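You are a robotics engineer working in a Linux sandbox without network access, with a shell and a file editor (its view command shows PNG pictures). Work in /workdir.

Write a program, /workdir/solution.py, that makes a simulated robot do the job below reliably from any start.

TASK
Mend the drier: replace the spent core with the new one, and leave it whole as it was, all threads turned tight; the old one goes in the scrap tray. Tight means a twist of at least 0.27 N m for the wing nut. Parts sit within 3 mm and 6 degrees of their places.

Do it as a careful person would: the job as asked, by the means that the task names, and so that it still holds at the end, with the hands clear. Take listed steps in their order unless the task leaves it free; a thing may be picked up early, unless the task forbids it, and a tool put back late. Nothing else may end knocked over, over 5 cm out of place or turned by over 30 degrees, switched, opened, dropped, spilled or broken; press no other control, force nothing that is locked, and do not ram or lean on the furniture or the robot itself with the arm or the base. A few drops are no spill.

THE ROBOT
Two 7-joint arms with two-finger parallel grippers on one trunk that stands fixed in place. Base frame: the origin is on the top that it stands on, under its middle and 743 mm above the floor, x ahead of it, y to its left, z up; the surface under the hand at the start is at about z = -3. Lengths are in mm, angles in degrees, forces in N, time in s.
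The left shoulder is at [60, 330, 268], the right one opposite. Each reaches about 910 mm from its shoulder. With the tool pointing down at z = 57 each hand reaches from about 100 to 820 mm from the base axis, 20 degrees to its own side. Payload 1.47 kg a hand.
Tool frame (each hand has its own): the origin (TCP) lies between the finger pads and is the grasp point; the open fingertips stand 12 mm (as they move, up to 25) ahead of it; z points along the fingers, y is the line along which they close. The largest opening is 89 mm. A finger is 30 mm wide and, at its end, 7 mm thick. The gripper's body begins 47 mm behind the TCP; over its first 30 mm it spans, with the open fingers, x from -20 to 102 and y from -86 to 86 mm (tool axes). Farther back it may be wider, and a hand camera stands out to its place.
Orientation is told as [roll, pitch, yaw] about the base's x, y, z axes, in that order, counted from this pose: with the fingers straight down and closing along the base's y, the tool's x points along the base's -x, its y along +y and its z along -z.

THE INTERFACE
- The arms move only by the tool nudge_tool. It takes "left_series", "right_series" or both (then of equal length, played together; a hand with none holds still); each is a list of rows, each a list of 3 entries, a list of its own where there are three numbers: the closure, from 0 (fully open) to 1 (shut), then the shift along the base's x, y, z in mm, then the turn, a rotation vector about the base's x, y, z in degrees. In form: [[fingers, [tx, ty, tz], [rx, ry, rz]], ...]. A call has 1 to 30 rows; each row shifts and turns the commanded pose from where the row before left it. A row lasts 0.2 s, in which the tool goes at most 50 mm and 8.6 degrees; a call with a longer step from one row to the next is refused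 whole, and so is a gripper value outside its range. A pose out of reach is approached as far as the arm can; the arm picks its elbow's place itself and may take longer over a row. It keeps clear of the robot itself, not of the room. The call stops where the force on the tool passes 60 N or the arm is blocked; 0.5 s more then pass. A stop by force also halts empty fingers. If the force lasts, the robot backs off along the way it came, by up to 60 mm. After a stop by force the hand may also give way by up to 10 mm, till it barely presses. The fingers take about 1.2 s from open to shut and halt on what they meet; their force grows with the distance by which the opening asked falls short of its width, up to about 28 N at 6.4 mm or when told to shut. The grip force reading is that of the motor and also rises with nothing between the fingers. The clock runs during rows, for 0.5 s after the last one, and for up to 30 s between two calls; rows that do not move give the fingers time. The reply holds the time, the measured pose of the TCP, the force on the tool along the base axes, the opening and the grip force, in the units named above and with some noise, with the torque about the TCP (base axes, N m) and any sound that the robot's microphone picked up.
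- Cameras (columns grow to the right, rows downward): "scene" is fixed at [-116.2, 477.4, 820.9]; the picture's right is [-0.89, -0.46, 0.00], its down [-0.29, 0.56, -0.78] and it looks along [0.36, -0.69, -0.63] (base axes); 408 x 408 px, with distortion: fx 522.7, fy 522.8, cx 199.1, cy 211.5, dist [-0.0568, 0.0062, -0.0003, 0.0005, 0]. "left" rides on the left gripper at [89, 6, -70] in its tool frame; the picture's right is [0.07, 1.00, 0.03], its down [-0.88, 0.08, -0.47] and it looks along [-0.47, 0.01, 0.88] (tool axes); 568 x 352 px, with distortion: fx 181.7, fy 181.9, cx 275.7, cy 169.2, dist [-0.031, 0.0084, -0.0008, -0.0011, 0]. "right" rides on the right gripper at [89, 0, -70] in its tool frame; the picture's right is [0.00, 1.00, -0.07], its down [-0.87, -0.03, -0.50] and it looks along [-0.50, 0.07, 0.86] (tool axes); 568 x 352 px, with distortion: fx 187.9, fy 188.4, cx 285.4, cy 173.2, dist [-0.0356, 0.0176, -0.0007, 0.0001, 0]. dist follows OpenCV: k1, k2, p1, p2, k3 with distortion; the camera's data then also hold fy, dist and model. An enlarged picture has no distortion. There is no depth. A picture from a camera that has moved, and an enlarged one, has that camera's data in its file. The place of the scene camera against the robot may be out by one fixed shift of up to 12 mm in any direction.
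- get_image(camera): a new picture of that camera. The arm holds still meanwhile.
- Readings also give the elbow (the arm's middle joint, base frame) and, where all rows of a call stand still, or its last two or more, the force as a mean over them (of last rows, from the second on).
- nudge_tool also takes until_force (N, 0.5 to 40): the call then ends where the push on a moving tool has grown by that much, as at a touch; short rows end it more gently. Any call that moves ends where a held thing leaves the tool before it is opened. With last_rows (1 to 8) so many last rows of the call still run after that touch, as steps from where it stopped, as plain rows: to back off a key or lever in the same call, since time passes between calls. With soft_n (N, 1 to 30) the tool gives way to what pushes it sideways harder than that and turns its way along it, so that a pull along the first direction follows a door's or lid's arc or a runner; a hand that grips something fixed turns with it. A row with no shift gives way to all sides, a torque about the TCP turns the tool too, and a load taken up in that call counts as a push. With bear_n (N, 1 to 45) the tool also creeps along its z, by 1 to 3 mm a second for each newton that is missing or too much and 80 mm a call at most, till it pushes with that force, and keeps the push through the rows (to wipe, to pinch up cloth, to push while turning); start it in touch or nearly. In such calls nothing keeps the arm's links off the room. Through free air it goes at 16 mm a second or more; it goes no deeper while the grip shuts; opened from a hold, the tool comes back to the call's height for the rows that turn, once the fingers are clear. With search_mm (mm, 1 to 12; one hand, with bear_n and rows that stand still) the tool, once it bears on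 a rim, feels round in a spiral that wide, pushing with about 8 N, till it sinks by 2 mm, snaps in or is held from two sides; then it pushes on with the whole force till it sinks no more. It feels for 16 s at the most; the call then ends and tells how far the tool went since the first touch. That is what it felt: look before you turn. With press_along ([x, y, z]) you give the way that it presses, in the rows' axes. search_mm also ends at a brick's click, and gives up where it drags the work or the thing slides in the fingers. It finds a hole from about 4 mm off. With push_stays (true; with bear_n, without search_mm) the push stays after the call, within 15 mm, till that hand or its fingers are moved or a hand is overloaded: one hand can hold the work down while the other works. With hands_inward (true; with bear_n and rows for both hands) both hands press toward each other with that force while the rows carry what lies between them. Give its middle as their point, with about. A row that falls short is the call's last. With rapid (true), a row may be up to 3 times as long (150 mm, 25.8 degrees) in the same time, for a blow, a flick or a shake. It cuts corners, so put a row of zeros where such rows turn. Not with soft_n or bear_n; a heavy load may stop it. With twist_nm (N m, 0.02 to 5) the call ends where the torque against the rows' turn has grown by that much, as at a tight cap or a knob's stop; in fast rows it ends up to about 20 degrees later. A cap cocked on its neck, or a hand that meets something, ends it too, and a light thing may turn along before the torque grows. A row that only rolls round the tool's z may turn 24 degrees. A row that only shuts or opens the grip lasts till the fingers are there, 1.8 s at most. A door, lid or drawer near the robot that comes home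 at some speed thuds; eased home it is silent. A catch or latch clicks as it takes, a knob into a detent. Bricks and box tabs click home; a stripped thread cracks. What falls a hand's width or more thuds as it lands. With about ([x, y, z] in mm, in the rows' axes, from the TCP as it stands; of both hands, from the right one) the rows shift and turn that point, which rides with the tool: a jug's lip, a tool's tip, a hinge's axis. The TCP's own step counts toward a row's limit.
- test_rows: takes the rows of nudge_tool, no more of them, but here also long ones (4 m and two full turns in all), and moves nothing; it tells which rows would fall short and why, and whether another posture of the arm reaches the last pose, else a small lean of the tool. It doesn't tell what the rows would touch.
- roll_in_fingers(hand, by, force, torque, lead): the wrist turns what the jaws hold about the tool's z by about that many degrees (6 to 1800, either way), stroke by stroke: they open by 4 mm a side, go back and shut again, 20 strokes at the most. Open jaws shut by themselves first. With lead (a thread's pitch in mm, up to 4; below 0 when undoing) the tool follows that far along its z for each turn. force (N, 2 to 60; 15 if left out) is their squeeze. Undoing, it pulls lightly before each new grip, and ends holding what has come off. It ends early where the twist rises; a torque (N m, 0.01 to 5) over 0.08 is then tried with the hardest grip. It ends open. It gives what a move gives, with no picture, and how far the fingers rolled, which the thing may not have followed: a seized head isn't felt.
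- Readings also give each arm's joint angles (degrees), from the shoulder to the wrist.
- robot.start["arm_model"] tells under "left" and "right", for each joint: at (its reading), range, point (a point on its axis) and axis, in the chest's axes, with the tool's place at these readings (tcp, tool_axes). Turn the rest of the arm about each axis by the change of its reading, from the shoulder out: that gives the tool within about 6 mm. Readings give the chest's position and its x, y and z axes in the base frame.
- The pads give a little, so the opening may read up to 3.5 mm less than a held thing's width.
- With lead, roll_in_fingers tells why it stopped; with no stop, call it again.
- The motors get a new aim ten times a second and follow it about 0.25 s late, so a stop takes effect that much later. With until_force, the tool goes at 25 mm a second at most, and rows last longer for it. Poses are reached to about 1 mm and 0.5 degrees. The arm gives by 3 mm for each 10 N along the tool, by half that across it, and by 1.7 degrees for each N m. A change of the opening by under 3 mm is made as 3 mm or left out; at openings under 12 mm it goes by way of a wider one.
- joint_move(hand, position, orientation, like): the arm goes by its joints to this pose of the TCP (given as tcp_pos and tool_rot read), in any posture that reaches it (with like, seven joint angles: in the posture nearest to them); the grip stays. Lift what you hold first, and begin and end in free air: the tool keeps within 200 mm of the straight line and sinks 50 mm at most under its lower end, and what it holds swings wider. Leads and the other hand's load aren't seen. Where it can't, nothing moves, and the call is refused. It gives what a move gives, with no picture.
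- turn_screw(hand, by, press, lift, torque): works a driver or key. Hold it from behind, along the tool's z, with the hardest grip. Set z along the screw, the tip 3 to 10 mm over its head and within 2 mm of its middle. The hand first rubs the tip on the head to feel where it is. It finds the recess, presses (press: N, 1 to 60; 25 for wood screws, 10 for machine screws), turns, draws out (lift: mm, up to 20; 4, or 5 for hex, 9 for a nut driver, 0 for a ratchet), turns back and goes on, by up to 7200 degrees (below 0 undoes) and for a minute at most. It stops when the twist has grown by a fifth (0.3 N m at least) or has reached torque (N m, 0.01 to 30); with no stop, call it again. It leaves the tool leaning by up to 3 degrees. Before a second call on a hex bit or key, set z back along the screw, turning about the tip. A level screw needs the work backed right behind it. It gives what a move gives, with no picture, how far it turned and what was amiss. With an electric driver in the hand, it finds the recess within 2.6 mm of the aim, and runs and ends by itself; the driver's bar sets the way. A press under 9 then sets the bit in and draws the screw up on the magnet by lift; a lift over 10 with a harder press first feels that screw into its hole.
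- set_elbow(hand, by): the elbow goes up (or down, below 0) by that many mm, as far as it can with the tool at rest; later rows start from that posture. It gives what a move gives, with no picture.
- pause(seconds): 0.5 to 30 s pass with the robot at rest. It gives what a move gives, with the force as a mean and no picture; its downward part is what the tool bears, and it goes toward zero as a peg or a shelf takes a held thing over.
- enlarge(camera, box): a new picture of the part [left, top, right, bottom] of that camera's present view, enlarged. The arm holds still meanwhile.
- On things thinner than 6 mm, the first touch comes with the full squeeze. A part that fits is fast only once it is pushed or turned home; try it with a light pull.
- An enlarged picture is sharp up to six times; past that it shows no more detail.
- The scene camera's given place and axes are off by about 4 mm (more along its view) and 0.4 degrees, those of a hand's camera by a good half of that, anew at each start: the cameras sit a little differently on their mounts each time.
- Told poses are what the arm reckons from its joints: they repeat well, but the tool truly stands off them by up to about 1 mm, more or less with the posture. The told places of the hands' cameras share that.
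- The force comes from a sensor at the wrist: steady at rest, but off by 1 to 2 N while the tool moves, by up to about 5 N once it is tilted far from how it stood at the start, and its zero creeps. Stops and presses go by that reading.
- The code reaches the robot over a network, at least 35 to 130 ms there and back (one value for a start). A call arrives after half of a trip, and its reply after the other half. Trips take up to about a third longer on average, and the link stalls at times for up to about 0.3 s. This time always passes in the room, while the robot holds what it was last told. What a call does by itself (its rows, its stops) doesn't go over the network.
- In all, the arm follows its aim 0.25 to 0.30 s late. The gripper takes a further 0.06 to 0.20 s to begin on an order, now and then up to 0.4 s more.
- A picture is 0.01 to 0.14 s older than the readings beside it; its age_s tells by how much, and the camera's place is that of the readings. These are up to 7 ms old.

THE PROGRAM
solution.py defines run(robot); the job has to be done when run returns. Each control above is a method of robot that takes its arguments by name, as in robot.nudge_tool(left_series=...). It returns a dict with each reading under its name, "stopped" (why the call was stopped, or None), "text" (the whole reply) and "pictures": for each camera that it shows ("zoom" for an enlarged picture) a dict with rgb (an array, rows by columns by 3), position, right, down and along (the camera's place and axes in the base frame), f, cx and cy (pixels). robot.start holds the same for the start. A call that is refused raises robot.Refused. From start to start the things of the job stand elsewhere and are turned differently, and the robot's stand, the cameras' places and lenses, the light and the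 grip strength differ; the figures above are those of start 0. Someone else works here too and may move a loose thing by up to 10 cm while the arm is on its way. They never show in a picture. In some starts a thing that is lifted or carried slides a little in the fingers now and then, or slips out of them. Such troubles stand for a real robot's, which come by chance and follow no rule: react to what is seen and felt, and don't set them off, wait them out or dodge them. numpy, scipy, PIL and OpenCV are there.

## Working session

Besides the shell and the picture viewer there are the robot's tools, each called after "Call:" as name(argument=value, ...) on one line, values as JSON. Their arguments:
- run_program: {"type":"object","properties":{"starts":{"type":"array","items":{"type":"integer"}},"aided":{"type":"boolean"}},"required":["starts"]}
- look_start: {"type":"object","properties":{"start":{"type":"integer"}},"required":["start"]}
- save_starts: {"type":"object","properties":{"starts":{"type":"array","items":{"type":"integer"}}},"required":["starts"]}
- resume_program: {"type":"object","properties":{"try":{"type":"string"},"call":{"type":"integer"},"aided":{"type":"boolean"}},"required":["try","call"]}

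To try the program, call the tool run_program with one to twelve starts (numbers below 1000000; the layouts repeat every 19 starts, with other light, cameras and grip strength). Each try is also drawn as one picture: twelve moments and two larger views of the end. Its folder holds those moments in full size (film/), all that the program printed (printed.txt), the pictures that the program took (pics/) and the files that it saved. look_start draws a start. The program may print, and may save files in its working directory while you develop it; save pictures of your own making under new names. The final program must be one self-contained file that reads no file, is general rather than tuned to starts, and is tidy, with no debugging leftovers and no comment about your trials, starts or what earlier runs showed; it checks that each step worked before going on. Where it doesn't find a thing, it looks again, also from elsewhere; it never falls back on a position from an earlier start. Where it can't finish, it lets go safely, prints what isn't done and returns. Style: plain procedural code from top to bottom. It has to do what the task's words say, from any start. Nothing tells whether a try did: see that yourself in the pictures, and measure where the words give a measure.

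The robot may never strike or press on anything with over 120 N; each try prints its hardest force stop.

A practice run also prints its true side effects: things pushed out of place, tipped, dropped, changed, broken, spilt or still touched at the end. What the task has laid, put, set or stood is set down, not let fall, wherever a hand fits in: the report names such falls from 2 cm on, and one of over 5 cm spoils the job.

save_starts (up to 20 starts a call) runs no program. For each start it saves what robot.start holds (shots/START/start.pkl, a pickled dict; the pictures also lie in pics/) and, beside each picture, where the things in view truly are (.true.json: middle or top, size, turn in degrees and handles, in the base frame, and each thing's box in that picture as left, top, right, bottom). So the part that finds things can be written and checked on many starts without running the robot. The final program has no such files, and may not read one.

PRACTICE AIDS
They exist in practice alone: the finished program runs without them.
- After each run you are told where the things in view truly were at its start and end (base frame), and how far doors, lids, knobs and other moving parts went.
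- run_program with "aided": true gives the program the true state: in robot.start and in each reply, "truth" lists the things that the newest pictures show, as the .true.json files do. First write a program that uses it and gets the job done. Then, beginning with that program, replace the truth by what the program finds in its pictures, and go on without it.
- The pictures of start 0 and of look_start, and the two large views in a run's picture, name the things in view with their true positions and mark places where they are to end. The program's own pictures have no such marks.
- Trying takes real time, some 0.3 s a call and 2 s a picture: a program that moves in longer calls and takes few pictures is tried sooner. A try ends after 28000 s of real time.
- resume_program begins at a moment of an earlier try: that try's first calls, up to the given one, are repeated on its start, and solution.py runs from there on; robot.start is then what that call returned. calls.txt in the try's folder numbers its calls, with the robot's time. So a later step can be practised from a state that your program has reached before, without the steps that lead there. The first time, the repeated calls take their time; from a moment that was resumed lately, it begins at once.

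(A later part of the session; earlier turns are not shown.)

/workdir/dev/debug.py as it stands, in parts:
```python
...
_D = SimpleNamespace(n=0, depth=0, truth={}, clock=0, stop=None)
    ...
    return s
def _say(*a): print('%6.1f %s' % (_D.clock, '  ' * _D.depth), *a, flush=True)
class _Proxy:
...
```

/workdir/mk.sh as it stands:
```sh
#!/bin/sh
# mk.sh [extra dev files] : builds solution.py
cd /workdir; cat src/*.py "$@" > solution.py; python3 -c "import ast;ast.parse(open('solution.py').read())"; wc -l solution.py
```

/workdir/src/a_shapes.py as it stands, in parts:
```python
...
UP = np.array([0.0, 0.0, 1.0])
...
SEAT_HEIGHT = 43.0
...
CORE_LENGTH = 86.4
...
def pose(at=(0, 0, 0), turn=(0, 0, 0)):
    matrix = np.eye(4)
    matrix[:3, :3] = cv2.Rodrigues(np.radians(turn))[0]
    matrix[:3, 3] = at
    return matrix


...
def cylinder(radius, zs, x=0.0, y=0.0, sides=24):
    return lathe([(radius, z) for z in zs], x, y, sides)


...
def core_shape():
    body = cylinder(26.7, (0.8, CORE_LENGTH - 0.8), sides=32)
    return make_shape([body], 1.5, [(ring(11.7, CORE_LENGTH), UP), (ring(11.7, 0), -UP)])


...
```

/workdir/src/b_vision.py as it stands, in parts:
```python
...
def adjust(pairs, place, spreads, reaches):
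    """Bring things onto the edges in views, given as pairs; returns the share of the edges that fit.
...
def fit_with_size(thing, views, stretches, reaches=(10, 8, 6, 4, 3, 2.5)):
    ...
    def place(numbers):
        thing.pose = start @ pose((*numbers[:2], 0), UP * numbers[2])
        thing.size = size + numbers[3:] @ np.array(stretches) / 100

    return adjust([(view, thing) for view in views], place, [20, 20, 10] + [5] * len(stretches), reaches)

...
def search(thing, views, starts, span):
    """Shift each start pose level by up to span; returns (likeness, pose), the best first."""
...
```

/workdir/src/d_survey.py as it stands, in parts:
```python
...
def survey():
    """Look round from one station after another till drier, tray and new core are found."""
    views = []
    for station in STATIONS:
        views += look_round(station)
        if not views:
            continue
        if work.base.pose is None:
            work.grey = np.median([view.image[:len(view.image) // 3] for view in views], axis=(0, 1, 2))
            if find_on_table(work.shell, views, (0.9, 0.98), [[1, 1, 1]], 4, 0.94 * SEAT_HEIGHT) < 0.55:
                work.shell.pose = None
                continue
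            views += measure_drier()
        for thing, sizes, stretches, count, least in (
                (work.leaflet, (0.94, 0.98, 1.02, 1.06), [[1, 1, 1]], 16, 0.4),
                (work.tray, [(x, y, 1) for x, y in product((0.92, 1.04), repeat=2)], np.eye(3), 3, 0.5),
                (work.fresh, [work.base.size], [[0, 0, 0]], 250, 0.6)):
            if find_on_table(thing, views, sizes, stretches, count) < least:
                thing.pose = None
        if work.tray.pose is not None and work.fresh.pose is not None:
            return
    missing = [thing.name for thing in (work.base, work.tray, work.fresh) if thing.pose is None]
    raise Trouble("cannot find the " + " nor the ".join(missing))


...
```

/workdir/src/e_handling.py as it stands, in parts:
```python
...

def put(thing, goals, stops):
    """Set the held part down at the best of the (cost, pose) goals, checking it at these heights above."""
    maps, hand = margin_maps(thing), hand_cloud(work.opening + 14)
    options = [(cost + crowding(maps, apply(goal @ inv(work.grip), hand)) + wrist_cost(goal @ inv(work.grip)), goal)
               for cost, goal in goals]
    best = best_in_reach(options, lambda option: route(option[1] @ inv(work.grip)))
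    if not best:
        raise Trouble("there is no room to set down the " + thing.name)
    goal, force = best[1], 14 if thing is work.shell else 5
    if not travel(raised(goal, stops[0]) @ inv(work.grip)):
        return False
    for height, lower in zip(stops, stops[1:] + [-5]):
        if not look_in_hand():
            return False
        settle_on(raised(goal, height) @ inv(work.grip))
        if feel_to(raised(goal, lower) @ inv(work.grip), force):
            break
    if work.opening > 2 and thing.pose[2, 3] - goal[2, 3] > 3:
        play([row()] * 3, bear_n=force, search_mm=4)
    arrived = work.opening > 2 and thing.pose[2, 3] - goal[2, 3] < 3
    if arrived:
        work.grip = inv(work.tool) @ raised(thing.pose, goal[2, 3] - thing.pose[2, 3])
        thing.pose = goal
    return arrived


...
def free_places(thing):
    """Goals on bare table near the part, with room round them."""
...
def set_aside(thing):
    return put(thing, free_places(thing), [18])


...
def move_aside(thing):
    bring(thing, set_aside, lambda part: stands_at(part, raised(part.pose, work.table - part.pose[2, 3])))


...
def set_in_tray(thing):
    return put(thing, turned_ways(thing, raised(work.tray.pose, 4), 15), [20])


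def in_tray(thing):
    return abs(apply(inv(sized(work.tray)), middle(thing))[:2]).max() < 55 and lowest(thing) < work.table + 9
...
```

Call:
run_program(starts=[190,191,192,193,194,195,196,197,198,199,200,201], aided=true)

```text
start 190: the program ran to its end; ended at 56 s after 28 calls; force stops 0; side effects: none; picture: runs/012_start190/film.png
truly, at the start (base frame, mm): new core middle [240.0, -201.0, 40.0], turned 95.0 degrees; drier shell middle [255.0, -23.0, 113.0], turned -87.0 degrees; wing nut middle [252.0, 40.0, 174.0], turned -100.0 degrees; wing nut middle [259.0, -85.0, 173.0], turned -148.0 degrees; scrap tray top [348.0, 160.0, 1.0], turned -83.0 degrees; scrap tray middle [348.0, 160.0, 14.0], turned -83.0 degrees
truly, at the end (base frame, mm): new core middle [240.0, -201.0, 40.0], turned 95.0 degrees; drier shell middle [255.0, -23.0, 113.0], turned -87.0 degrees; wing nut middle [252.0, 40.0, 174.0], turned -100.0 degrees; wing nut middle [259.0, -85.0, 173.0], turned -148.0 degrees; scrap tray top [348.0, 160.0, 1.0], turned -83.0 degrees; scrap tray middle [348.0, 160.0, 14.0], turned -83.0 degrees
  12.7    find_on_table -> 0.83 shell [254.8 -22.3 111.8] foot 35.4 yaw 93.3 tilt 0.0 | true [255, -23, 113] foot 40.0 yaw -87.0 tilt 0 v0-3   c11 cpu 2.0
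  23.6      identify -> True wing nut [258.6 -84.8 173.1] foot 160.0 yaw -147.8 tilt 0.3 | true [259, -85, 173] foot 160.0 yaw -148.0 tilt 0 v5-11  q 0.91 l 0.37 c26 cpu 1.1
  23.6      identify -> True wing nut [251.8  39.6 174.8] foot 161.7 yaw -99.9 tilt 0.1 | true [252, 40, 174] foot 161.0 yaw -100.0 tilt 0 v5-11  q 0.90 l 0.33 c26 cpu 0.7
  23.6    measure_drier ->   v4-12   c26 cpu 5.1
  23.6      mount [-0.3 -0.5 -0.9] [-0.1  0.   0.2] size 1.002 table -3.5 shell [255.1 -22.6 115.5] foot 39.6 yaw 93.2 tilt 0.0 | true [255, -23, 113] foot 40.0 yaw -87.0 tilt 0
  23.6    find_on_table -> 0.79 leaflet [ 592.7 -219.5  125.5] foot -3.5 yaw 90.0 tilt 0.0 | true [592, -225, 129] foot -3.0 yaw -90.0 tilt 0 v0-10   c26 cpu 16.2
  23.6    find_on_table -> 0.77 scrap tray [348.1 158.9  12.6] foot -3.5 yaw 6.9 tilt 0.0 | true [348, 160, 14] foot -3.0 yaw -83.0 tilt 0 v0-10   c26 cpu 5.6
  23.6    find_on_table -> 0.96 new core [ 239.6 -200.5   39. ] foot -4.3 yaw -3.1 tilt 0.0 | true [240, -201, 40] foot -3.0 yaw 95.0 tilt 0 v0-10   c26 cpu 6.9
  23.6  survey -> None  v0-12   c26 cpu 35.9
Stopped: debug stop. Not done: find the things; take the wing nuts off; take the shell and the spring plate off; put the spent core in the scrap tray; put the new core in; put the spring plate and the shell back; put the wing nuts on and tighten them.

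start 191: the program ran to its end; ended at 51 s after 28 calls; force stops 0; side effects: none; picture: runs/012_start191/film.png
truly, at the start (base frame, mm): new core middle [63.0, -168.0, 39.0], turned -174.0 degrees; drier shell middle [167.0, -75.0, 110.0], turned -84.0 degrees; wing nut middle [161.0, -15.0, 167.0], turned -84.0 degrees; wing nut middle [173.0, -135.0, 167.0], turned -84.0 degrees; scrap tray top [312.0, 83.0, 1.0], turned -92.0 degrees; leaflet middle [433.0, -306.0, 126.0], turned -80.0 degrees; scrap tray middle [312.0, 83.0, 15.0], turned -92.0 degrees
truly, at the end (base frame, mm): new core middle [63.0, -168.0, 39.0], turned -174.0 degrees; drier shell middle [167.0, -75.0, 110.0], turned -84.0 degrees; wing nut middle [161.0, -15.0, 167.0], turned -84.0 degrees; wing nut middle [173.0, -135.0, 167.0], turned -84.0 degrees; scrap tray top [312.0, 83.0, 1.0], turned -92.0 degrees; scrap tray middle [312.0, 83.0, 15.0], turned -92.0 degrees
  11.8    find_on_table -> 0.62 shell [166.8 -71.8 107.7] foot 35.4 yaw 94.2 tilt 0.0 | true [167, -75, 110] foot 39.0 yaw -84.0 tilt 0 v0-3   c11 cpu 2.6
  23.4      identify -> True wing nut [ 173.2 -135.3  165.3] foot 152.6 yaw -84.0 tilt 0.3 | true [173, -135, 167] foot 154.0 yaw -84.0 tilt 0 v5-11  q 0.92 l 0.36 c26 cpu 0.8
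  23.4      identify -> True wing nut [160.4 -14.8 165.5] foot 152.7 yaw 96.1 tilt 0.2 | true [161, -15, 167] foot 154.0 yaw -84.0 tilt 0 v5-11  q 0.91 l 0.36 c26 cpu 0.6
  23.4    measure_drier ->   v4-12   c26 cpu 4.1
  23.4      mount [ 1.2 -1.3  0.2] [0.  0.4 0.1] size 0.975 table -5.4 shell [166.9 -75.  110.4] foot 36.5 yaw 96.0 tilt 0.0 | true [167, -75, 110] foot 39.0 yaw -84.0 tilt 0
  23.4    find_on_table -> 0.68 leaflet [ 435.7 -307.4  124. ] foot -5.4 yaw 100.0 tilt 0.0 | true [433, -306, 126] foot -3.0 yaw -80.0 tilt 0 v0-10   c26 cpu 11.7
  23.4    find_on_table -> 0.68 scrap tray [313.4  81.9  11.3] foot -5.4 yaw -2.1 tilt 0.0 | true [312, 83, 15] foot -3.0 yaw -92.0 tilt 0 v0-10   c26 cpu 3.8
  23.4    find_on_table -> 0.91 new core [  62.  -167.8   35.9] foot -6.2 yaw 3.7 tilt 0.0 | true [63, -168, 39] foot -3.0 yaw -174.0 tilt 0 v0-10   c26 cpu 5.3
  23.4  survey -> None  v0-12   c26 cpu 27.7
Stopped: debug stop. Not done: find the things; take the wing nuts off; take the shell and the spring plate off; put the spent core in the scrap tray; put the new core in; put the spring plate and the shell back; put the wing nuts on and tighten them.

start 192: the program ran to its end; ended at 51 s after 28 calls; force stops 0; side effects: none; picture: runs/012_start192/film.png
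truly, at the start (base frame, mm): new core middle [382.0, -66.0, 36.0], turned 81.0 degrees; drier shell middle [266.0, -28.0, 109.0], turned -97.0 degrees; wing nut middle [273.0, 33.0, 166.0], turned -97.0 degrees; wing nut middle [259.0, -89.0, 166.0], turned -97.0 degrees; scrap tray top [356.0, 223.0, -2.0], turned -102.0 degrees; scrap tray middle [356.0, 223.0, 11.0], turned -102.0 degrees
truly, at the end (base frame, mm): new core middle [382.0, -66.0, 36.0], turned 81.0 degrees; drier shell middle [266.0, -28.0, 109.0], turned -97.0 degrees; wing nut middle [273.0, 33.0, 166.0], turned -97.0 degrees; wing nut middle [259.0, -89.0, 166.0], turned -97.0 degrees; scrap tray top [356.0, 223.0, -2.0], turned -102.0 degrees; leaflet middle [436.0, -455.0, 123.0], turned -81.0 degrees
  12.0    find_on_table -> 0.8 shell [267.5 -28.  110.4] foot 35.4 yaw 83.1 tilt 0.0 | true [266, -28, 109] foot 36.0 yaw -97.0 tilt 0 v0-3   c11 cpu 2.7
  23.2      identify -> True wing nut [260.5 -89.2 167.3] foot 154.4 yaw -96.4 tilt 0.2 | true [259, -89, 166] foot 154.0 yaw -97.0 tilt 0 v5-11  q 0.91 l 0.37 c26 cpu 0.7
  23.2      identify -> True wing nut [274.2  33.1 167.1] foot 154.2 yaw 83.6 tilt 0.2 | true [273, 33, 166] foot 154.0 yaw -97.0 tilt 0 v5-11  q 0.91 l 0.36 c26 cpu 0.5
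  23.2    measure_drier ->   v4-12   c26 cpu 3.7
  23.2      mount [ 0.1 -1.3 -1.3] [-0.1  0.2 -0.1] size 0.988 table -5.8 shell [267.4 -28.1 111.5] foot 36.7 yaw 83.6 tilt 0.0 | true [266, -28, 109] foot 36.0 yaw -97.0 tilt 0
  23.2    find_on_table -> 0.65 leaflet [ 440.1 -457.2  124.4] foot -5.8 yaw 99.7 tilt 0.0 | true [436, -455, 123] foot -6.0 yaw -81.0 tilt 0 v0-10   c26 cpu 12.6
  23.2    find_on_table -> 0.76 scrap tray [356.2 223.   10.9] foot -5.8 yaw 78.5 tilt 0.0 | true [356, 223, 11] foot -6.0 yaw -102.0 tilt 0 v0-10   c26 cpu 3.7
  23.2    find_on_table -> 0.93 new core [383.7 -65.6  36.1] foot -6.6 yaw 2.9 tilt 0.0 | true [382, -66, 36] foot -6.0 yaw 81.0 tilt 0 v0-10   c26 cpu 5.5
  23.2  survey -> None  v0-12   c26 cpu 28.3
Stopped: debug stop. Not done: find the things; take the wing nuts off; take the shell and the spring plate off; put the spent core in the scrap tray; put the new core in; put the spring plate and the shell back; put the wing nuts on and tighten them.

start 193: the program ran to its end; ended at 50 s after 28 calls; force stops 0; side effects: none; picture: runs/012_start193/film.png
truly, at the start (base frame, mm): new core middle [333.0, -217.0, 39.0], turned -5.0 degrees; drier shell middle [347.0, -80.0, 110.0], turned -83.0 degrees; wing nut middle [340.0, -21.0, 167.0], turned -65.0 degrees; wing nut middle [354.0, -140.0, 166.0], turned -83.0 degrees; scrap tray top [431.0, 183.0, 2.0], turned -74.0 degrees; scrap tray middle [431.0, 183.0, 15.0], turned -74.0 degrees
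truly, at the end (base frame, mm): new core middle [333.0, -217.0, 39.0], turned -5.0 degrees; drier shell middle [347.0, -80.0, 110.0], turned -83.0 degrees; wing nut middle [340.0, -21.0, 167.0], turned -65.0 degrees; wing nut middle [354.0, -140.0, 166.0], turned -83.0 degrees; scrap tray top [431.0, 183.0, 2.0], turned -74.0 degrees
  12.2    find_on_table -> 0.59 shell [343.9 -79.1 109.4] foot 35.4 yaw 90.6 tilt 0.0 | true [347, -80, 110] foot 39.0 yaw -83.0 tilt 0 v0-3   c11 cpu 2.5
  24.0      identify -> True wing nut [ 354.1 -139.6  165.2] foot 152.6 yaw 96.8 tilt 0.1 | true [354, -140, 166] foot 153.0 yaw -83.0 tilt 0 v5-11  q 0.90 l 0.36 c26 cpu 0.6
  24.0      identify -> True wing nut [340.1 -20.6 166.7] foot 154.1 yaw 114.7 tilt 0.2 | true [340, -21, 167] foot 155.0 yaw -65.0 tilt 0 v5-11  q 0.92 l 0.39 c26 cpu 0.5
  24.0    measure_drier ->   v4-12   c26 cpu 3.7
  24.0      mount [-0.6 -1.7 -4.3] [ 0.1  0.1 -0.3] size 0.962 table -3.2 shell [347.1 -80.  111. ] foot 38.2 yaw 96.7 tilt 0.0 | true [347, -80, 110] foot 39.0 yaw -83.0 tilt 0
  24.0    find_on_table -> 0.74 leaflet [ 657.7 -400.7  119. ] foot -3.2 yaw 88.3 tilt 0.0 v0-10   c26 cpu 11.0
  24.0    find_on_table -> 0.71 scrap tray [431.9 182.1  13.2] foot -3.2 yaw 16.0 tilt 0.0 | true [431, 183, 15] foot -2.0 yaw -74.0 tilt 0 v0-10   c26 cpu 3.3
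  24.0    find_on_table -> 0.92 new core [ 332.8 -216.2   37.6] foot -3.9 yaw -4.4 tilt 0.0 | true [333, -217, 39] foot -2.0 yaw -5.0 tilt 0 v0-10   c26 cpu 5.2
  24.0  survey -> None  v0-12   c26 cpu 25.8
Stopped: debug stop. Not done: find the things; take the wing nuts off; take the shell and the spring plate off; put the spent core in the scrap tray; put the new core in; put the spring plate and the shell back; put the wing nuts on and tighten them.

start 194: the program ran to its end; ended at 54 s after 28 calls; force stops 0; side effects: none; picture: runs/012_start194/film.png
truly, at the start (base frame, mm): new core middle [450.0, 45.0, 33.0], turned 167.0 degrees; drier shell middle [335.0, -53.0, 103.0], turned -86.0 degrees; wing nut middle [331.0, 7.0, 160.0], turned 7.0 degrees; wing nut middle [340.0, -113.0, 160.0], turned -86.0 degrees; scrap tray top [228.0, 129.0, -5.0], turned -40.0 degrees
truly, at the end (base frame, mm): new core middle [450.0, 45.0, 33.0], turned 167.0 degrees; drier shell middle [335.0, -53.0, 103.0], turned -86.0 degrees; wing nut middle [331.0, 7.0, 160.0], turned 7.0 degrees; wing nut middle [340.0, -113.0, 160.0], turned -86.0 degrees; scrap tray top [228.0, 129.0, -5.0], turned -40.0 degrees; scrap tray middle [228.0, 129.0, 9.0], turned -40.0 degrees
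  11.7    find_on_table -> 0.65 shell [333.3 -52.1 106.5] foot 35.4 yaw 95.0 tilt 0.0 | true [335, -53, 103] foot 33.0 yaw -86.0 tilt 0 v0-3   c11 cpu 1.9
  22.3      identify -> True wing nut [ 339.3 -112.3  158.9] foot 146.3 yaw -85.5 tilt 0.5 | true [340, -113, 160] foot 147.0 yaw -86.0 tilt 0 v5-11  q 0.87 l 0.34 c26 cpu 0.6
  22.3      identify -> True wing nut [330.9   7.5 159.4] foot 146.7 yaw -172.9 tilt 0.5 | true [331, 7, 160] foot 148.0 yaw 7.0 tilt 0 v5-11  q 0.89 l 0.35 c26 cpu 0.5
  22.3    measure_drier ->   v4-12   c26 cpu 3.5
  22.3      mount [ 0.3  0.9 -0.9] [-0.1  0.   0.1] size 0.963 table -9.7 shell [335.1 -52.4 104.7] foot 31.8 yaw 94.1 tilt 0.0 | true [335, -53, 103] foot 33.0 yaw -86.0 tilt 0
  22.3    find_on_table -> 0.72 leaflet [ 564.7 -340.5  121. ] foot -9.7 yaw 83.5 tilt 0.0 | true [564, -341, 122] foot -9.0 yaw -96.0 tilt 0 v0-10   c26 cpu 13.0
  22.3    find_on_table -> 0.7 scrap tray [229.8 128.8   7.7] foot -9.7 yaw 50.3 tilt 0.0 | true [228, 129, 9] foot -9.0 yaw -40.0 tilt 0 v0-10   c26 cpu 5.5
  22.3    find_on_table -> 0.98 new core [449.8  45.8  31.2] foot -10.4 yaw 0.2 tilt 0.0 | true [450, 45, 33] foot -9.0 yaw 167.0 tilt 0 v0-10   c26 cpu 6.9
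  22.3  survey -> None  v0-12   c26 cpu 30.9
Stopped: debug stop. Not done: find the things; take the wing nuts off; take the shell and the spring plate off; put the spent core in the scrap tray; put the new core in; put the spring plate and the shell back; put the wing nuts on and tighten them.

start 195: the program ran to its end; ended at 55 s after 28 calls; force stops 0; side effects: none; picture: runs/012_start195/film.png
truly, at the start (base frame, mm): new core middle [121.0, -25.0, 34.0], turned 81.0 degrees; drier shell middle [278.0, -36.0, 106.0], turned -86.0 degrees; wing nut middle [274.0, 25.0, 166.0], turned -102.0 degrees; wing nut middle [282.0, -98.0, 166.0], turned 42.0 degrees; scrap tray top [304.0, 218.0, -5.0], turned -71.0 degrees; leaflet middle [534.0, -202.0, 126.0], turned -76.0 degrees
truly, at the end (base frame, mm): new core middle [121.0, -25.0, 34.0], turned 81.0 degrees; drier shell middle [278.0, -36.0, 106.0], turned -86.0 degrees; wing nut middle [274.0, 25.0, 166.0], turned -102.0 degrees; wing nut middle [282.0, -98.0, 166.0], turned 42.0 degrees; scrap tray top [304.0, 218.0, -5.0], turned -71.0 degrees; leaflet middle [534.0, -202.0, 126.0], turned -76.0 degrees
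  11.7    find_on_table -> 0.8 shell [278.  -36.5 109.6] foot 35.4 yaw 93.5 tilt 0.0 | true [278, -36, 106] foot 34.0 yaw -86.0 tilt 0 v0-3   c11 cpu 2.0
  22.4      identify -> True wing nut [282.  -97.8 166.6] foot 153.7 yaw -138.1 tilt 0.2 | true [282, -98, 166] foot 153.0 yaw 42.0 tilt 0 v5-11  q 0.92 l 0.38 c26 cpu 0.8
  22.4      identify -> True wing nut [273.7  24.7 167.6] foot 154.7 yaw -102.2 tilt 0.3 | true [274, 25, 166] foot 154.0 yaw -102.0 tilt 0 v5-11  q 0.86 l 0.35 c26 cpu 0.7
  22.4    measure_drier ->   v4-12   c26 cpu 4.0
  22.4      mount [-1.8  0.1 -0.6] [ 0.2  0.2 -0. ] size 0.985 table -7.5 shell [277.8 -36.6 109.4] foot 34.9 yaw 93.9 tilt 0.0 | true [278, -36, 106] foot 34.0 yaw -86.0 tilt 0
  22.4    find_on_table -> 0.65 leaflet [ 521.8 -185.3  115.8] foot -7.5 yaw 103.8 tilt 0.0 | true [534, -202, 126] foot -9.0 yaw -76.0 tilt 0 v0-10   c26 cpu 17.3
  22.4    find_on_table -> 0.73 scrap tray [303.1 219.    9.3] foot -7.5 yaw 18.9 tilt 0.0 | true [304, 218, 9] foot -9.0 yaw -71.0 tilt 0 v0-10   c26 cpu 4.8
  22.4    find_on_table -> 0.95 new core [120.4 -25.   34.3] foot -8.3 yaw 0.6 tilt 0.0 | true [121, -25, 34] foot -9.0 yaw 81.0 tilt 0 v0-10   c26 cpu 8.0
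  22.4  survey -> None  v0-12   c26 cpu 36.3
Stopped: debug stop. Not done: find the things; take the wing nuts off; take the shell and the spring plate off; put the spent core in the scrap tray; put the new core in; put the spring plate and the shell back; put the wing nuts on and tighten them.

start 196: the program ran to its end; ended at 51 s after 28 calls; force stops 0; side effects: none; picture: runs/012_start196/film.png
truly, at the start (base frame, mm): new core middle [260.0, -168.0, 37.0], turned 17.0 degrees; drier shell middle [306.0, -5.0, 108.0], turned -96.0 degrees; wing nut middle [312.0, 55.0, 165.0], turned -96.0 degrees; wing nut middle [300.0, -65.0, 166.0], turned -81.0 degrees; scrap tray top [249.0, 299.0, 0.0], turned -90.0 degrees; leaflet middle [542.0, -288.0, 126.0], turned -90.0 degrees; scrap tray middle [249.0, 299.0, 14.0], turned -90.0 degrees
truly, at the end (base frame, mm): new core middle [260.0, -168.0, 37.0], turned 17.0 degrees; drier shell middle [306.0, -5.0, 108.0], turned -96.0 degrees; wing nut middle [312.0, 55.0, 165.0], turned -96.0 degrees; wing nut middle [300.0, -65.0, 166.0], turned -81.0 degrees; scrap tray top [249.0, 299.0, 0.0], turned -90.0 degrees
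  12.4    find_on_table -> 0.83 shell [307.   -5.7 109.2] foot 35.4 yaw 83.8 tilt 0.0 | true [306, -5, 108] foot 37.0 yaw -96.0 tilt 0 v0-3   c11 cpu 2.5
  23.6      identify -> True wing nut [300.7 -65.1 167.7] foot 155.0 yaw 99.3 tilt 0.2 | true [300, -65, 166] foot 154.0 yaw -81.0 tilt 0 v5-11  q 0.89 l 0.37 c26 cpu 0.7
  23.6      identify -> True wing nut [312.6  54.9 166.1] foot 153.5 yaw 84.5 tilt 0.3 | true [312, 55, 165] foot 152.0 yaw -96.0 tilt 0 v5-11  q 0.89 l 0.34 c26 cpu 0.5
  23.6    measure_drier ->   v4-12   c26 cpu 3.6
  23.6      mount [-0.7 -0.4 -0.3] [-0.1  0.3 -0.4] size 0.968 table -3.3 shell [306.7  -5.2 111.6] foot 38.3 yaw 84.3 tilt 0.0 | true [306, -5, 108] foot 37.0 yaw -96.0 tilt 0
  23.6    find_on_table -> 0.7 leaflet [ 544.8 -288.9  126.9] foot -3.3 yaw 89.7 tilt 0.0 | true [542, -288, 126] foot -4.0 yaw -90.0 tilt 0 v0-10   c26 cpu 12.3
  23.6    find_on_table -> 0.73 scrap tray [249.4 298.   14.3] foot -3.3 yaw 0.0 tilt 0.0 | true [249, 299, 14] foot -4.0 yaw -90.0 tilt 0 v0-10   c26 cpu 3.2
  23.6    find_on_table -> 0.94 new core [ 260.1 -168.9   37.7] foot -4.1 yaw -0.5 tilt 0.0 | true [260, -168, 37] foot -4.0 yaw 17.0 tilt 0 v0-10   c26 cpu 5.4
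  23.6  survey -> None  v0-12   c26 cpu 27.2
Stopped: debug stop. Not done: find the things; take the wing nuts off; take the shell and the spring plate off; put the spent core in the scrap tray; put the new core in; put the spring plate and the shell back; put the wing nuts on and tighten them.

start 197: the program ran to its end; ended at 55 s after 28 calls; force stops 0; side effects: none; picture: runs/012_start197/film.png
truly, at the start (base frame, mm): new core middle [124.0, -155.0, 38.0], turned 23.0 degrees; drier shell middle [275.0, -88.0, 108.0], turned -90.0 degrees; wing nut middle [275.0, -29.0, 166.0], turned 35.0 degrees; wing nut middle [275.0, -148.0, 164.0], turned -90.0 degrees; scrap tray top [199.0, 151.0, 1.0], turned -137.0 degrees; leaflet middle [506.0, -259.0, 133.0], turned -100.0 degrees
truly, at the end (base frame, mm): new core middle [124.0, -155.0, 38.0], turned 23.0 degrees; drier shell middle [275.0, -88.0, 108.0], turned -90.0 degrees; wing nut middle [275.0, -29.0, 166.0], turned 35.0 degrees; wing nut middle [275.0, -148.0, 164.0], turned -90.0 degrees; scrap tray top [199.0, 151.0, 1.0], turned -137.0 degrees; leaflet middle [506.0, -259.0, 133.0], turned -100.0 degrees
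  12.0    find_on_table -> 0.75 shell [275.7 -89.7 108.7] foot 35.4 yaw 88.9 tilt 0.0 | true [275, -88, 108] foot 38.0 yaw -90.0 tilt 0 v0-3   c11 cpu 2.0
  22.2      identify -> True wing nut [ 275.1 -147.7  164.8] foot 152.3 yaw 89.9 tilt 0.3 | true [275, -148, 164] foot 152.0 yaw -90.0 tilt 0 v5-11  q 0.89 l 0.34 c26 cpu 1.0
  22.2      identify -> True wing nut [275.5 -29.  166.3] foot 153.8 yaw -145.1 tilt 0.1 | true [275, -29, 166] foot 153.0 yaw 35.0 tilt 0 v5-11  q 0.88 l 0.36 c26 cpu 0.8
  22.2    measure_drier ->   v4-12   c26 cpu 4.7
  22.2      mount [-1.8 -0.   2.1] [ 0.1  0.  -0.1] size 0.952 table -2.1 shell [275.4 -88.4 111. ] foot 38.8 yaw 89.9 tilt 0.0 | true [275, -88, 108] foot 38.0 yaw -90.0 tilt 0
  22.2    find_on_table -> 0.7 leaflet [ 508.1 -260.1  134.4] foot -2.1 yaw 79.9 tilt 0.0 | true [506, -259, 133] foot -3.0 yaw -100.0 tilt 0 v0-10   c26 cpu 16.8
  22.2    find_on_table -> 0.73 scrap tray [198.3 149.3  13.8] foot -2.1 yaw 42.6 tilt 0.0 | true [199, 151, 14] foot -3.0 yaw -137.0 tilt 0 v0-10   c26 cpu 4.7
  22.2    find_on_table -> 0.92 new core [ 124.8 -154.5   38.3] foot -2.9 yaw -0.9 tilt 0.0 | true [124, -155, 38] foot -3.0 yaw 23.0 tilt 0 v0-10   c26 cpu 7.5
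  22.2  survey -> None  v0-12   c26 cpu 35.8
Stopped: debug stop. Not done: find the things; take the wing nuts off; take the shell and the spring plate off; put the spent core in the scrap tray; put the new core in; put the spring plate and the shell back; put the wing nuts on and tighten them.

start 198: the program ran to its end; ended at 59 s after 28 calls; force stops 0; side effects: none; picture: runs/012_start198/film.png
truly, at the start (base frame, mm): new core middle [201.0, -180.0, 30.0], turned -115.0 degrees; drier shell middle [303.0, -58.0, 97.0], turned -97.0 degrees; wing nut middle [310.0, -2.0, 151.0], turned -158.0 degrees; wing nut middle [296.0, -115.0, 152.0], turned 122.0 degrees; scrap tray top [396.0, 209.0, -5.0], turned -101.0 degrees; leaflet middle [431.0, -481.0, 118.0], turned -115.0 degrees; scrap tray middle [396.0, 209.0, 8.0], turned -101.0 degrees
truly, at the end (base frame, mm): new core middle [201.0, -180.0, 30.0], turned -115.0 degrees; drier shell middle [303.0, -58.0, 97.0], turned -97.0 degrees; wing nut middle [310.0, -2.0, 151.0], turned -158.0 degrees; wing nut middle [296.0, -115.0, 152.0], turned 122.0 degrees; scrap tray top [396.0, 209.0, -5.0], turned -101.0 degrees; leaflet middle [431.0, -481.0, 118.0], turned -115.0 degrees
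  13.3    find_on_table -> 0.57 shell [302.2 -58.5 101.2] foot 35.4 yaw 83.5 tilt 0.0 | true [303, -58, 97] foot 30.0 yaw -97.0 tilt 0 v0-3   c11 cpu 2.0
  25.6      identify -> True wing nut [ 295.8 -113.7  151.8] foot 139.9 yaw 122.5 tilt 0.3 | true [296, -115, 152] foot 141.0 yaw 122.0 tilt 0 v5-11  q 0.91 l 0.39 c26 cpu 1.0
  25.6      identify -> True wing nut [308.7  -0.9 151. ] foot 139.1 yaw -157.5 tilt 0.4 | true [310, -2, 151] foot 140.0 yaw -158.0 tilt 0 v5-11  q 0.90 l 0.37 c26 cpu 0.8
  25.6    measure_drier ->   v4-12   c26 cpu 5.2
  25.6      mount [1.4 2.3 2.2] [ 0.2  0.2 -0.1] size 0.910 table -9.4 shell [302.2 -57.2  98.7] foot 29.7 yaw 83.4 tilt 0.0 | true [303, -58, 97] foot 30.0 yaw -97.0 tilt 0
  25.6    find_on_table -> 0.75 leaflet [ 433.4 -475.7  114.7] foot -9.4 yaw 64.8 tilt 0.0 | true [431, -481, 118] foot -9.0 yaw -115.0 tilt 0 v0-10   c26 cpu 16.7
  25.6    find_on_table -> 0.77 scrap tray [393.2 210.8   6.7] foot -9.4 yaw 79.4 tilt 0.0 | true [396, 209, 8] foot -9.0 yaw -101.0 tilt 0 v0-10   c26 cpu 4.9
  25.6    find_on_table -> 0.96 new core [ 200.6 -179.7   29.2] foot -10.1 yaw 5.5 tilt 0.0 | true [201, -180, 30] foot -9.0 yaw -115.0 tilt 0 v0-10   c26 cpu 6.7
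  25.6  survey -> None  v0-12   c26 cpu 35.6
Stopped: debug stop. Not done: find the things; take the wing nuts off; take the shell and the spring plate off; put the spent core in the scrap tray; put the new core in; put the spring plate and the shell back; put the wing nuts on and tighten them.

start 199: the program ran to its end; ended at 56 s after 28 calls; force stops 0; side effects: none; picture: runs/012_start199/film.png
truly, at the start (base frame, mm): new core middle [83.0, -137.0, 38.0], turned 137.0 degrees; drier shell middle [245.0, -89.0, 108.0], turned -89.0 degrees; wing nut middle [244.0, -30.0, 164.0], turned -157.0 degrees; wing nut middle [245.0, -148.0, 163.0], turned -89.0 degrees; scrap tray top [213.0, 185.0, 1.0], turned -39.0 degrees; leaflet middle [466.0, -427.0, 132.0], turned -100.0 degrees
truly, at the end (base frame, mm): new core middle [83.0, -137.0, 38.0], turned 137.0 degrees; drier shell middle [245.0, -89.0, 108.0], turned -89.0 degrees; wing nut middle [244.0, -30.0, 164.0], turned -157.0 degrees; wing nut middle [245.0, -148.0, 163.0], turned -89.0 degrees; scrap tray top [213.0, 185.0, 1.0], turned -39.0 degrees
  12.1    find_on_table -> 0.69 shell [244.2 -87.8 107.7] foot 35.4 yaw 89.6 tilt 0.0 | true [245, -89, 108] foot 38.0 yaw -89.0 tilt 0 v0-3   c11 cpu 2.0
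  23.1      identify -> True wing nut [ 245.1 -148.1  162.4] foot 149.9 yaw -89.3 tilt 0.3 | true [245, -148, 163] foot 151.0 yaw -89.0 tilt 0 v5-11  q 0.85 l 0.36 c26 cpu 0.6
  23.1      identify -> True wing nut [243.8 -29.9 163.5] foot 151.0 yaw -157.3 tilt 0.6 | true [244, -30, 164] foot 152.0 yaw -157.0 tilt 0 v5-11  q 0.83 l 0.37 c26 cpu 0.5
  23.1    measure_drier ->   v4-12   c26 cpu 3.6
  23.1      mount [ 0.  -0.5 -3.4] [ 0.1 -0.   0.1] size 0.949 table -3.8 shell [244.5 -89.  108.9] foot 37.0 yaw 90.7 tilt 0.0 | true [245, -89, 108] foot 38.0 yaw -89.0 tilt 0
  23.1    find_on_table -> 0.69 leaflet [ 466.9 -422.   127.4] foot -3.8 yaw 79.8 tilt 0.0 | true [466, -427, 132] foot -3.0 yaw -100.0 tilt 0 v0-10   c26 cpu 15.3
  23.1    find_on_table -> 0.77 scrap tray [212.  185.5  12.9] foot -3.8 yaw 50.6 tilt 0.0 | true [213, 185, 14] foot -3.0 yaw -39.0 tilt 0 v0-10   c26 cpu 5.0
  23.1    find_on_table -> 0.95 new core [  82.6 -137.4   36.5] foot -4.5 yaw -3.1 tilt 0.0 | true [83, -137, 38] foot -3.0 yaw 137.0 tilt 0 v0-10   c26 cpu 6.4
  23.1  survey -> None  v0-12   c26 cpu 32.5
Stopped: debug stop. Not done: find the things; take the wing nuts off; take the shell and the spring plate off; put the spent core in the scrap tray; put the new core in; put the spring plate and the shell back; put the wing nuts on and tighten them.

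start 200: the program ran to its end; ended at 61 s after 28 calls; force stops 0; side effects: none; picture: runs/012_start200/film.png
truly, at the start (base frame, mm): new core middle [46.0, -218.0, 39.0], turned -98.0 degrees; drier shell middle [152.0, -111.0, 110.0], turned -97.0 degrees; wing nut middle [159.0, -52.0, 166.0], turned -97.0 degrees; wing nut middle [144.0, -171.0, 168.0], turned 113.0 degrees; leaflet middle [380.0, -367.0, 124.0], turned -117.0 degrees
truly, at the end (base frame, mm): new core middle [46.0, -218.0, 39.0], turned -98.0 degrees; drier shell middle [152.0, -111.0, 110.0], turned -97.0 degrees; wing nut middle [159.0, -52.0, 166.0], turned -97.0 degrees; wing nut middle [144.0, -171.0, 168.0], turned 113.0 degrees
  16.2    find_on_table -> 0.6 shell [ 152.5 -113.7  109.9] foot 35.4 yaw 82.7 tilt 0.0 | true [152, -111, 110] foot 39.0 yaw -97.0 tilt 0 v0-3   c11 cpu 2.0
  28.0      identify -> True wing nut [ 144.1 -171.   167.5] foot 154.9 yaw 113.3 tilt 0.8 | true [144, -171, 168] foot 155.0 yaw 113.0 tilt 0 v5-11  q 0.88 l 0.37 c26 cpu 0.6
  28.0      identify -> True wing nut [158.5 -52.  165.1] foot 152.5 yaw -96.9 tilt 0.2 | true [159, -52, 166] foot 153.0 yaw -97.0 tilt 0 v5-11  q 0.87 l 0.37 c26 cpu 0.5
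  28.0    measure_drier ->   v4-12   c26 cpu 3.5
  28.0      mount [-2.1 -1.   1.7] [ 0.2 -0.2  0.1] size 0.963 table -3.4 shell [ 151.2 -111.7  111. ] foot 38.0 yaw 83.2 tilt 0.0 | true [152, -111, 110] foot 39.0 yaw -97.0 tilt 0
  28.0    find_on_table -> 0.71 leaflet [ 380.9 -368.   123.3] foot -3.4 yaw 62.7 tilt 0.0 | true [380, -367, 124] foot -3.0 yaw -117.0 tilt 0 v0-10   c26 cpu 15.7
  28.0    find_on_table -> 0.69 scrap tray [137.  148.1  12.4] foot -3.4 yaw 24.3 tilt 0.0 | true [138, 148, 15] foot -3.0 yaw -66.0 tilt 0 v0-10   c26 cpu 4.7
  28.0    find_on_table -> 0.89 new core [  45.1 -218.3   37.4] foot -4.2 yaw 0.5 tilt 0.0 | true [46, -218, 39] foot -3.0 yaw -98.0 tilt 0 v0-10   c26 cpu 6.3
  28.0  survey -> None  v0-12   c26 cpu 32.4
Stopped: debug stop. Not done: find the things; take the wing nuts off; take the shell and the spring plate off; put the spent core in the scrap tray; put the new core in; put the spring plate and the shell back; put the wing nuts on and tighten them.

start 201: the program ran to its end; ended at 59 s after 28 calls; force stops 0; side effects: none; picture: runs/012_start201/film.png
truly, at the start (base frame, mm): new core middle [96.0, -220.0, 30.0], turned -114.0 degrees; drier shell middle [245.0, -95.0, 95.0], turned -93.0 degrees; wing nut middle [249.0, -40.0, 146.0], turned -93.0 degrees; wing nut middle [242.0, -150.0, 148.0], turned -27.0 degrees; scrap tray top [304.0, 161.0, -4.0], turned -90.0 degrees; leaflet middle [457.0, -477.0, 125.0], turned -93.0 degrees; scrap tray middle [304.0, 161.0, 10.0], turned -90.0 degrees
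truly, at the end (base frame, mm): new core middle [96.0, -220.0, 30.0], turned -114.0 degrees; drier shell middle [245.0, -95.0, 95.0], turned -93.0 degrees; wing nut middle [249.0, -40.0, 146.0], turned -93.0 degrees; wing nut middle [242.0, -150.0, 148.0], turned -27.0 degrees; scrap tray top [304.0, 161.0, -4.0], turned -90.0 degrees; leaflet middle [457.0, -477.0, 125.0], turned -93.0 degrees
  16.6    find_on_table -> 0.81 shell [246.1 -94.5 101.9] foot 35.4 yaw 87.5 tilt 0.0 | true [245, -95, 95] foot 30.0 yaw -93.0 tilt 0 v0-3   c11 cpu 1.9
  27.2      identify -> True wing nut [ 242.6 -149.1  148.2] foot 136.7 yaw 152.9 tilt 0.4 | true [242, -150, 148] foot 136.0 yaw -27.0 tilt 0 v5-11  q 0.89 l 0.40 c26 cpu 0.6
  27.2      identify -> True wing nut [248.5 -39.9 146.9] foot 135.4 yaw 86.8 tilt 0.3 | true [249, -40, 146] foot 135.0 yaw -93.0 tilt 0 v5-11  q 0.88 l 0.33 c26 cpu 0.5
  27.2    measure_drier ->   v4-12   c26 cpu 3.5
  27.2      mount [-1.8 -1.1  2.9] [0.2 0.1 0.1] size 0.877 table -6.7 shell [245.5 -94.4  97.4] foot 31.0 yaw 86.9 tilt 0.0 | true [245, -95, 95] foot 30.0 yaw -93.0 tilt 0
  27.2    find_on_table -> 0.73 leaflet [ 450.6 -456.2  114.4] foot -6.7 yaw 87.6 tilt 0.0 | true [457, -477, 125] foot -8.0 yaw -93.0 tilt 0 v0-10   c26 cpu 13.8
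  27.2    find_on_table -> 0.76 scrap tray [303.  161.   10.3] foot -6.7 yaw -0.1 tilt 0.0 | true [304, 161, 10] foot -8.0 yaw -90.0 tilt 0 v0-10   c26 cpu 5.3
  27.2    find_on_table -> 0.91 new core [  97.5 -219.5   30.5] foot -7.4 yaw -2.1 tilt 0.0 | true [96, -220, 30] foot -8.0 yaw -114.0 tilt 0 v0-10   c26 cpu 6.7
  27.2  survey -> None  v0-12   c26 cpu 31.3
Stopped: debug stop. Not done: find the things; take the wing nuts off; take the shell and the spring plate off; put the spent core in the scrap tray; put the new core in; put the spring plate and the shell back; put the wing nuts on and tighten them.
```

```bash
cd /workdir && python3 - <<'E'
def sub(p,a,b,n=1):
    s=open(p).read();assert a in s,(p,a);open(p,'w').write(s.replace(a,b))
sub('dev/debug.py',"def _say(*a): print('%6.1f %s' % (_D.clock, '  ' * _D.depth), *a, flush=True)","_LOG = []\ndef _say(*a):\n    with open('log.txt', 'a') as f: print('%6.1f %s' % (_D.clock, ' ' * _D.depth), *a, file=f)")
sub('src/b_vision.py','''        thing.pose = start @ pose((*numbers[:2], 0), UP * numbers[2])
        thing.size = size + numbers[3:] @ np.array(stretches) / 100

    return adjust([(view, thing) for view in views], place, [20, 20, 10] + [5] * len(stretches), reaches)''','''        thing.pose = start @ pose(numbers[:3], UP * numbers[3])
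        thing.size = size + numbers[4:] @ np.array(stretches) / 100

    return adjust([(view, thing) for view in views], place, [20, 20, 1.5, 10] + [5] * len(stretches), reaches)''')
sub('src/d_survey.py','0.94 * SEAT_HEIGHT) < 0.55','0.94 * SEAT_HEIGHT) < 0.45')
sub('src/a_shapes.py','body = cylinder(26.7, (0.8, CORE_LENGTH - 0.8), sides=32)','body = cylinder(26.6, (0.2, CORE_LENGTH - 0.6), sides=32)')
sub('src/e_handling.py','def put(thing, goals, stops):','def put(thing, goals, stops, slack=3.5):')
sub('src/e_handling.py','goal[2, 3] > 3:','goal[2, 3] > slack:')
sub('src/e_handling.py','goal[2, 3] < 3\n','goal[2, 3] < slack\n')
sub('src/e_handling.py','free_places(thing), [18])','free_places(thing), [18], 8)')
sub('src/e_handling.py','15), [20])\n\n\ndef in_tray','15), [20], 8)\n\n\ndef in_tray')
sub('src/e_handling.py','work.table - part.pose[2, 3])))','work.table - part.pose[2, 3]), 5))')
sub('src/e_handling.py','stops[1:] + [-5]','stops[1:] + [-8]')
E
cat > dev/sub.py <<'E'
def sub(p,a,b):
    p='/workdir/'+p;s=open(p).read();assert s.count(a)==1,(p,s.count(a),a);open(p,'w').write(s.replace(a,b))
def fn(p,name,new):
    """replace a whole top-level function"""
    import re
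    p='/workdir/'+p;s=open(p).read();i=s.index('\ndef %s('%name)+1;m=re.search(r'\n\n\n(?=\S)',s[i:]);j=i+m.start()+1 if m else len(s)
    open(p,'w').write(s[:i]+new.strip('\n')+'\n'+s[j:] if new else s[:i]+s[j+2:])
E
./mk.sh dev/debug.py
```

```text
1370 solution.py
```

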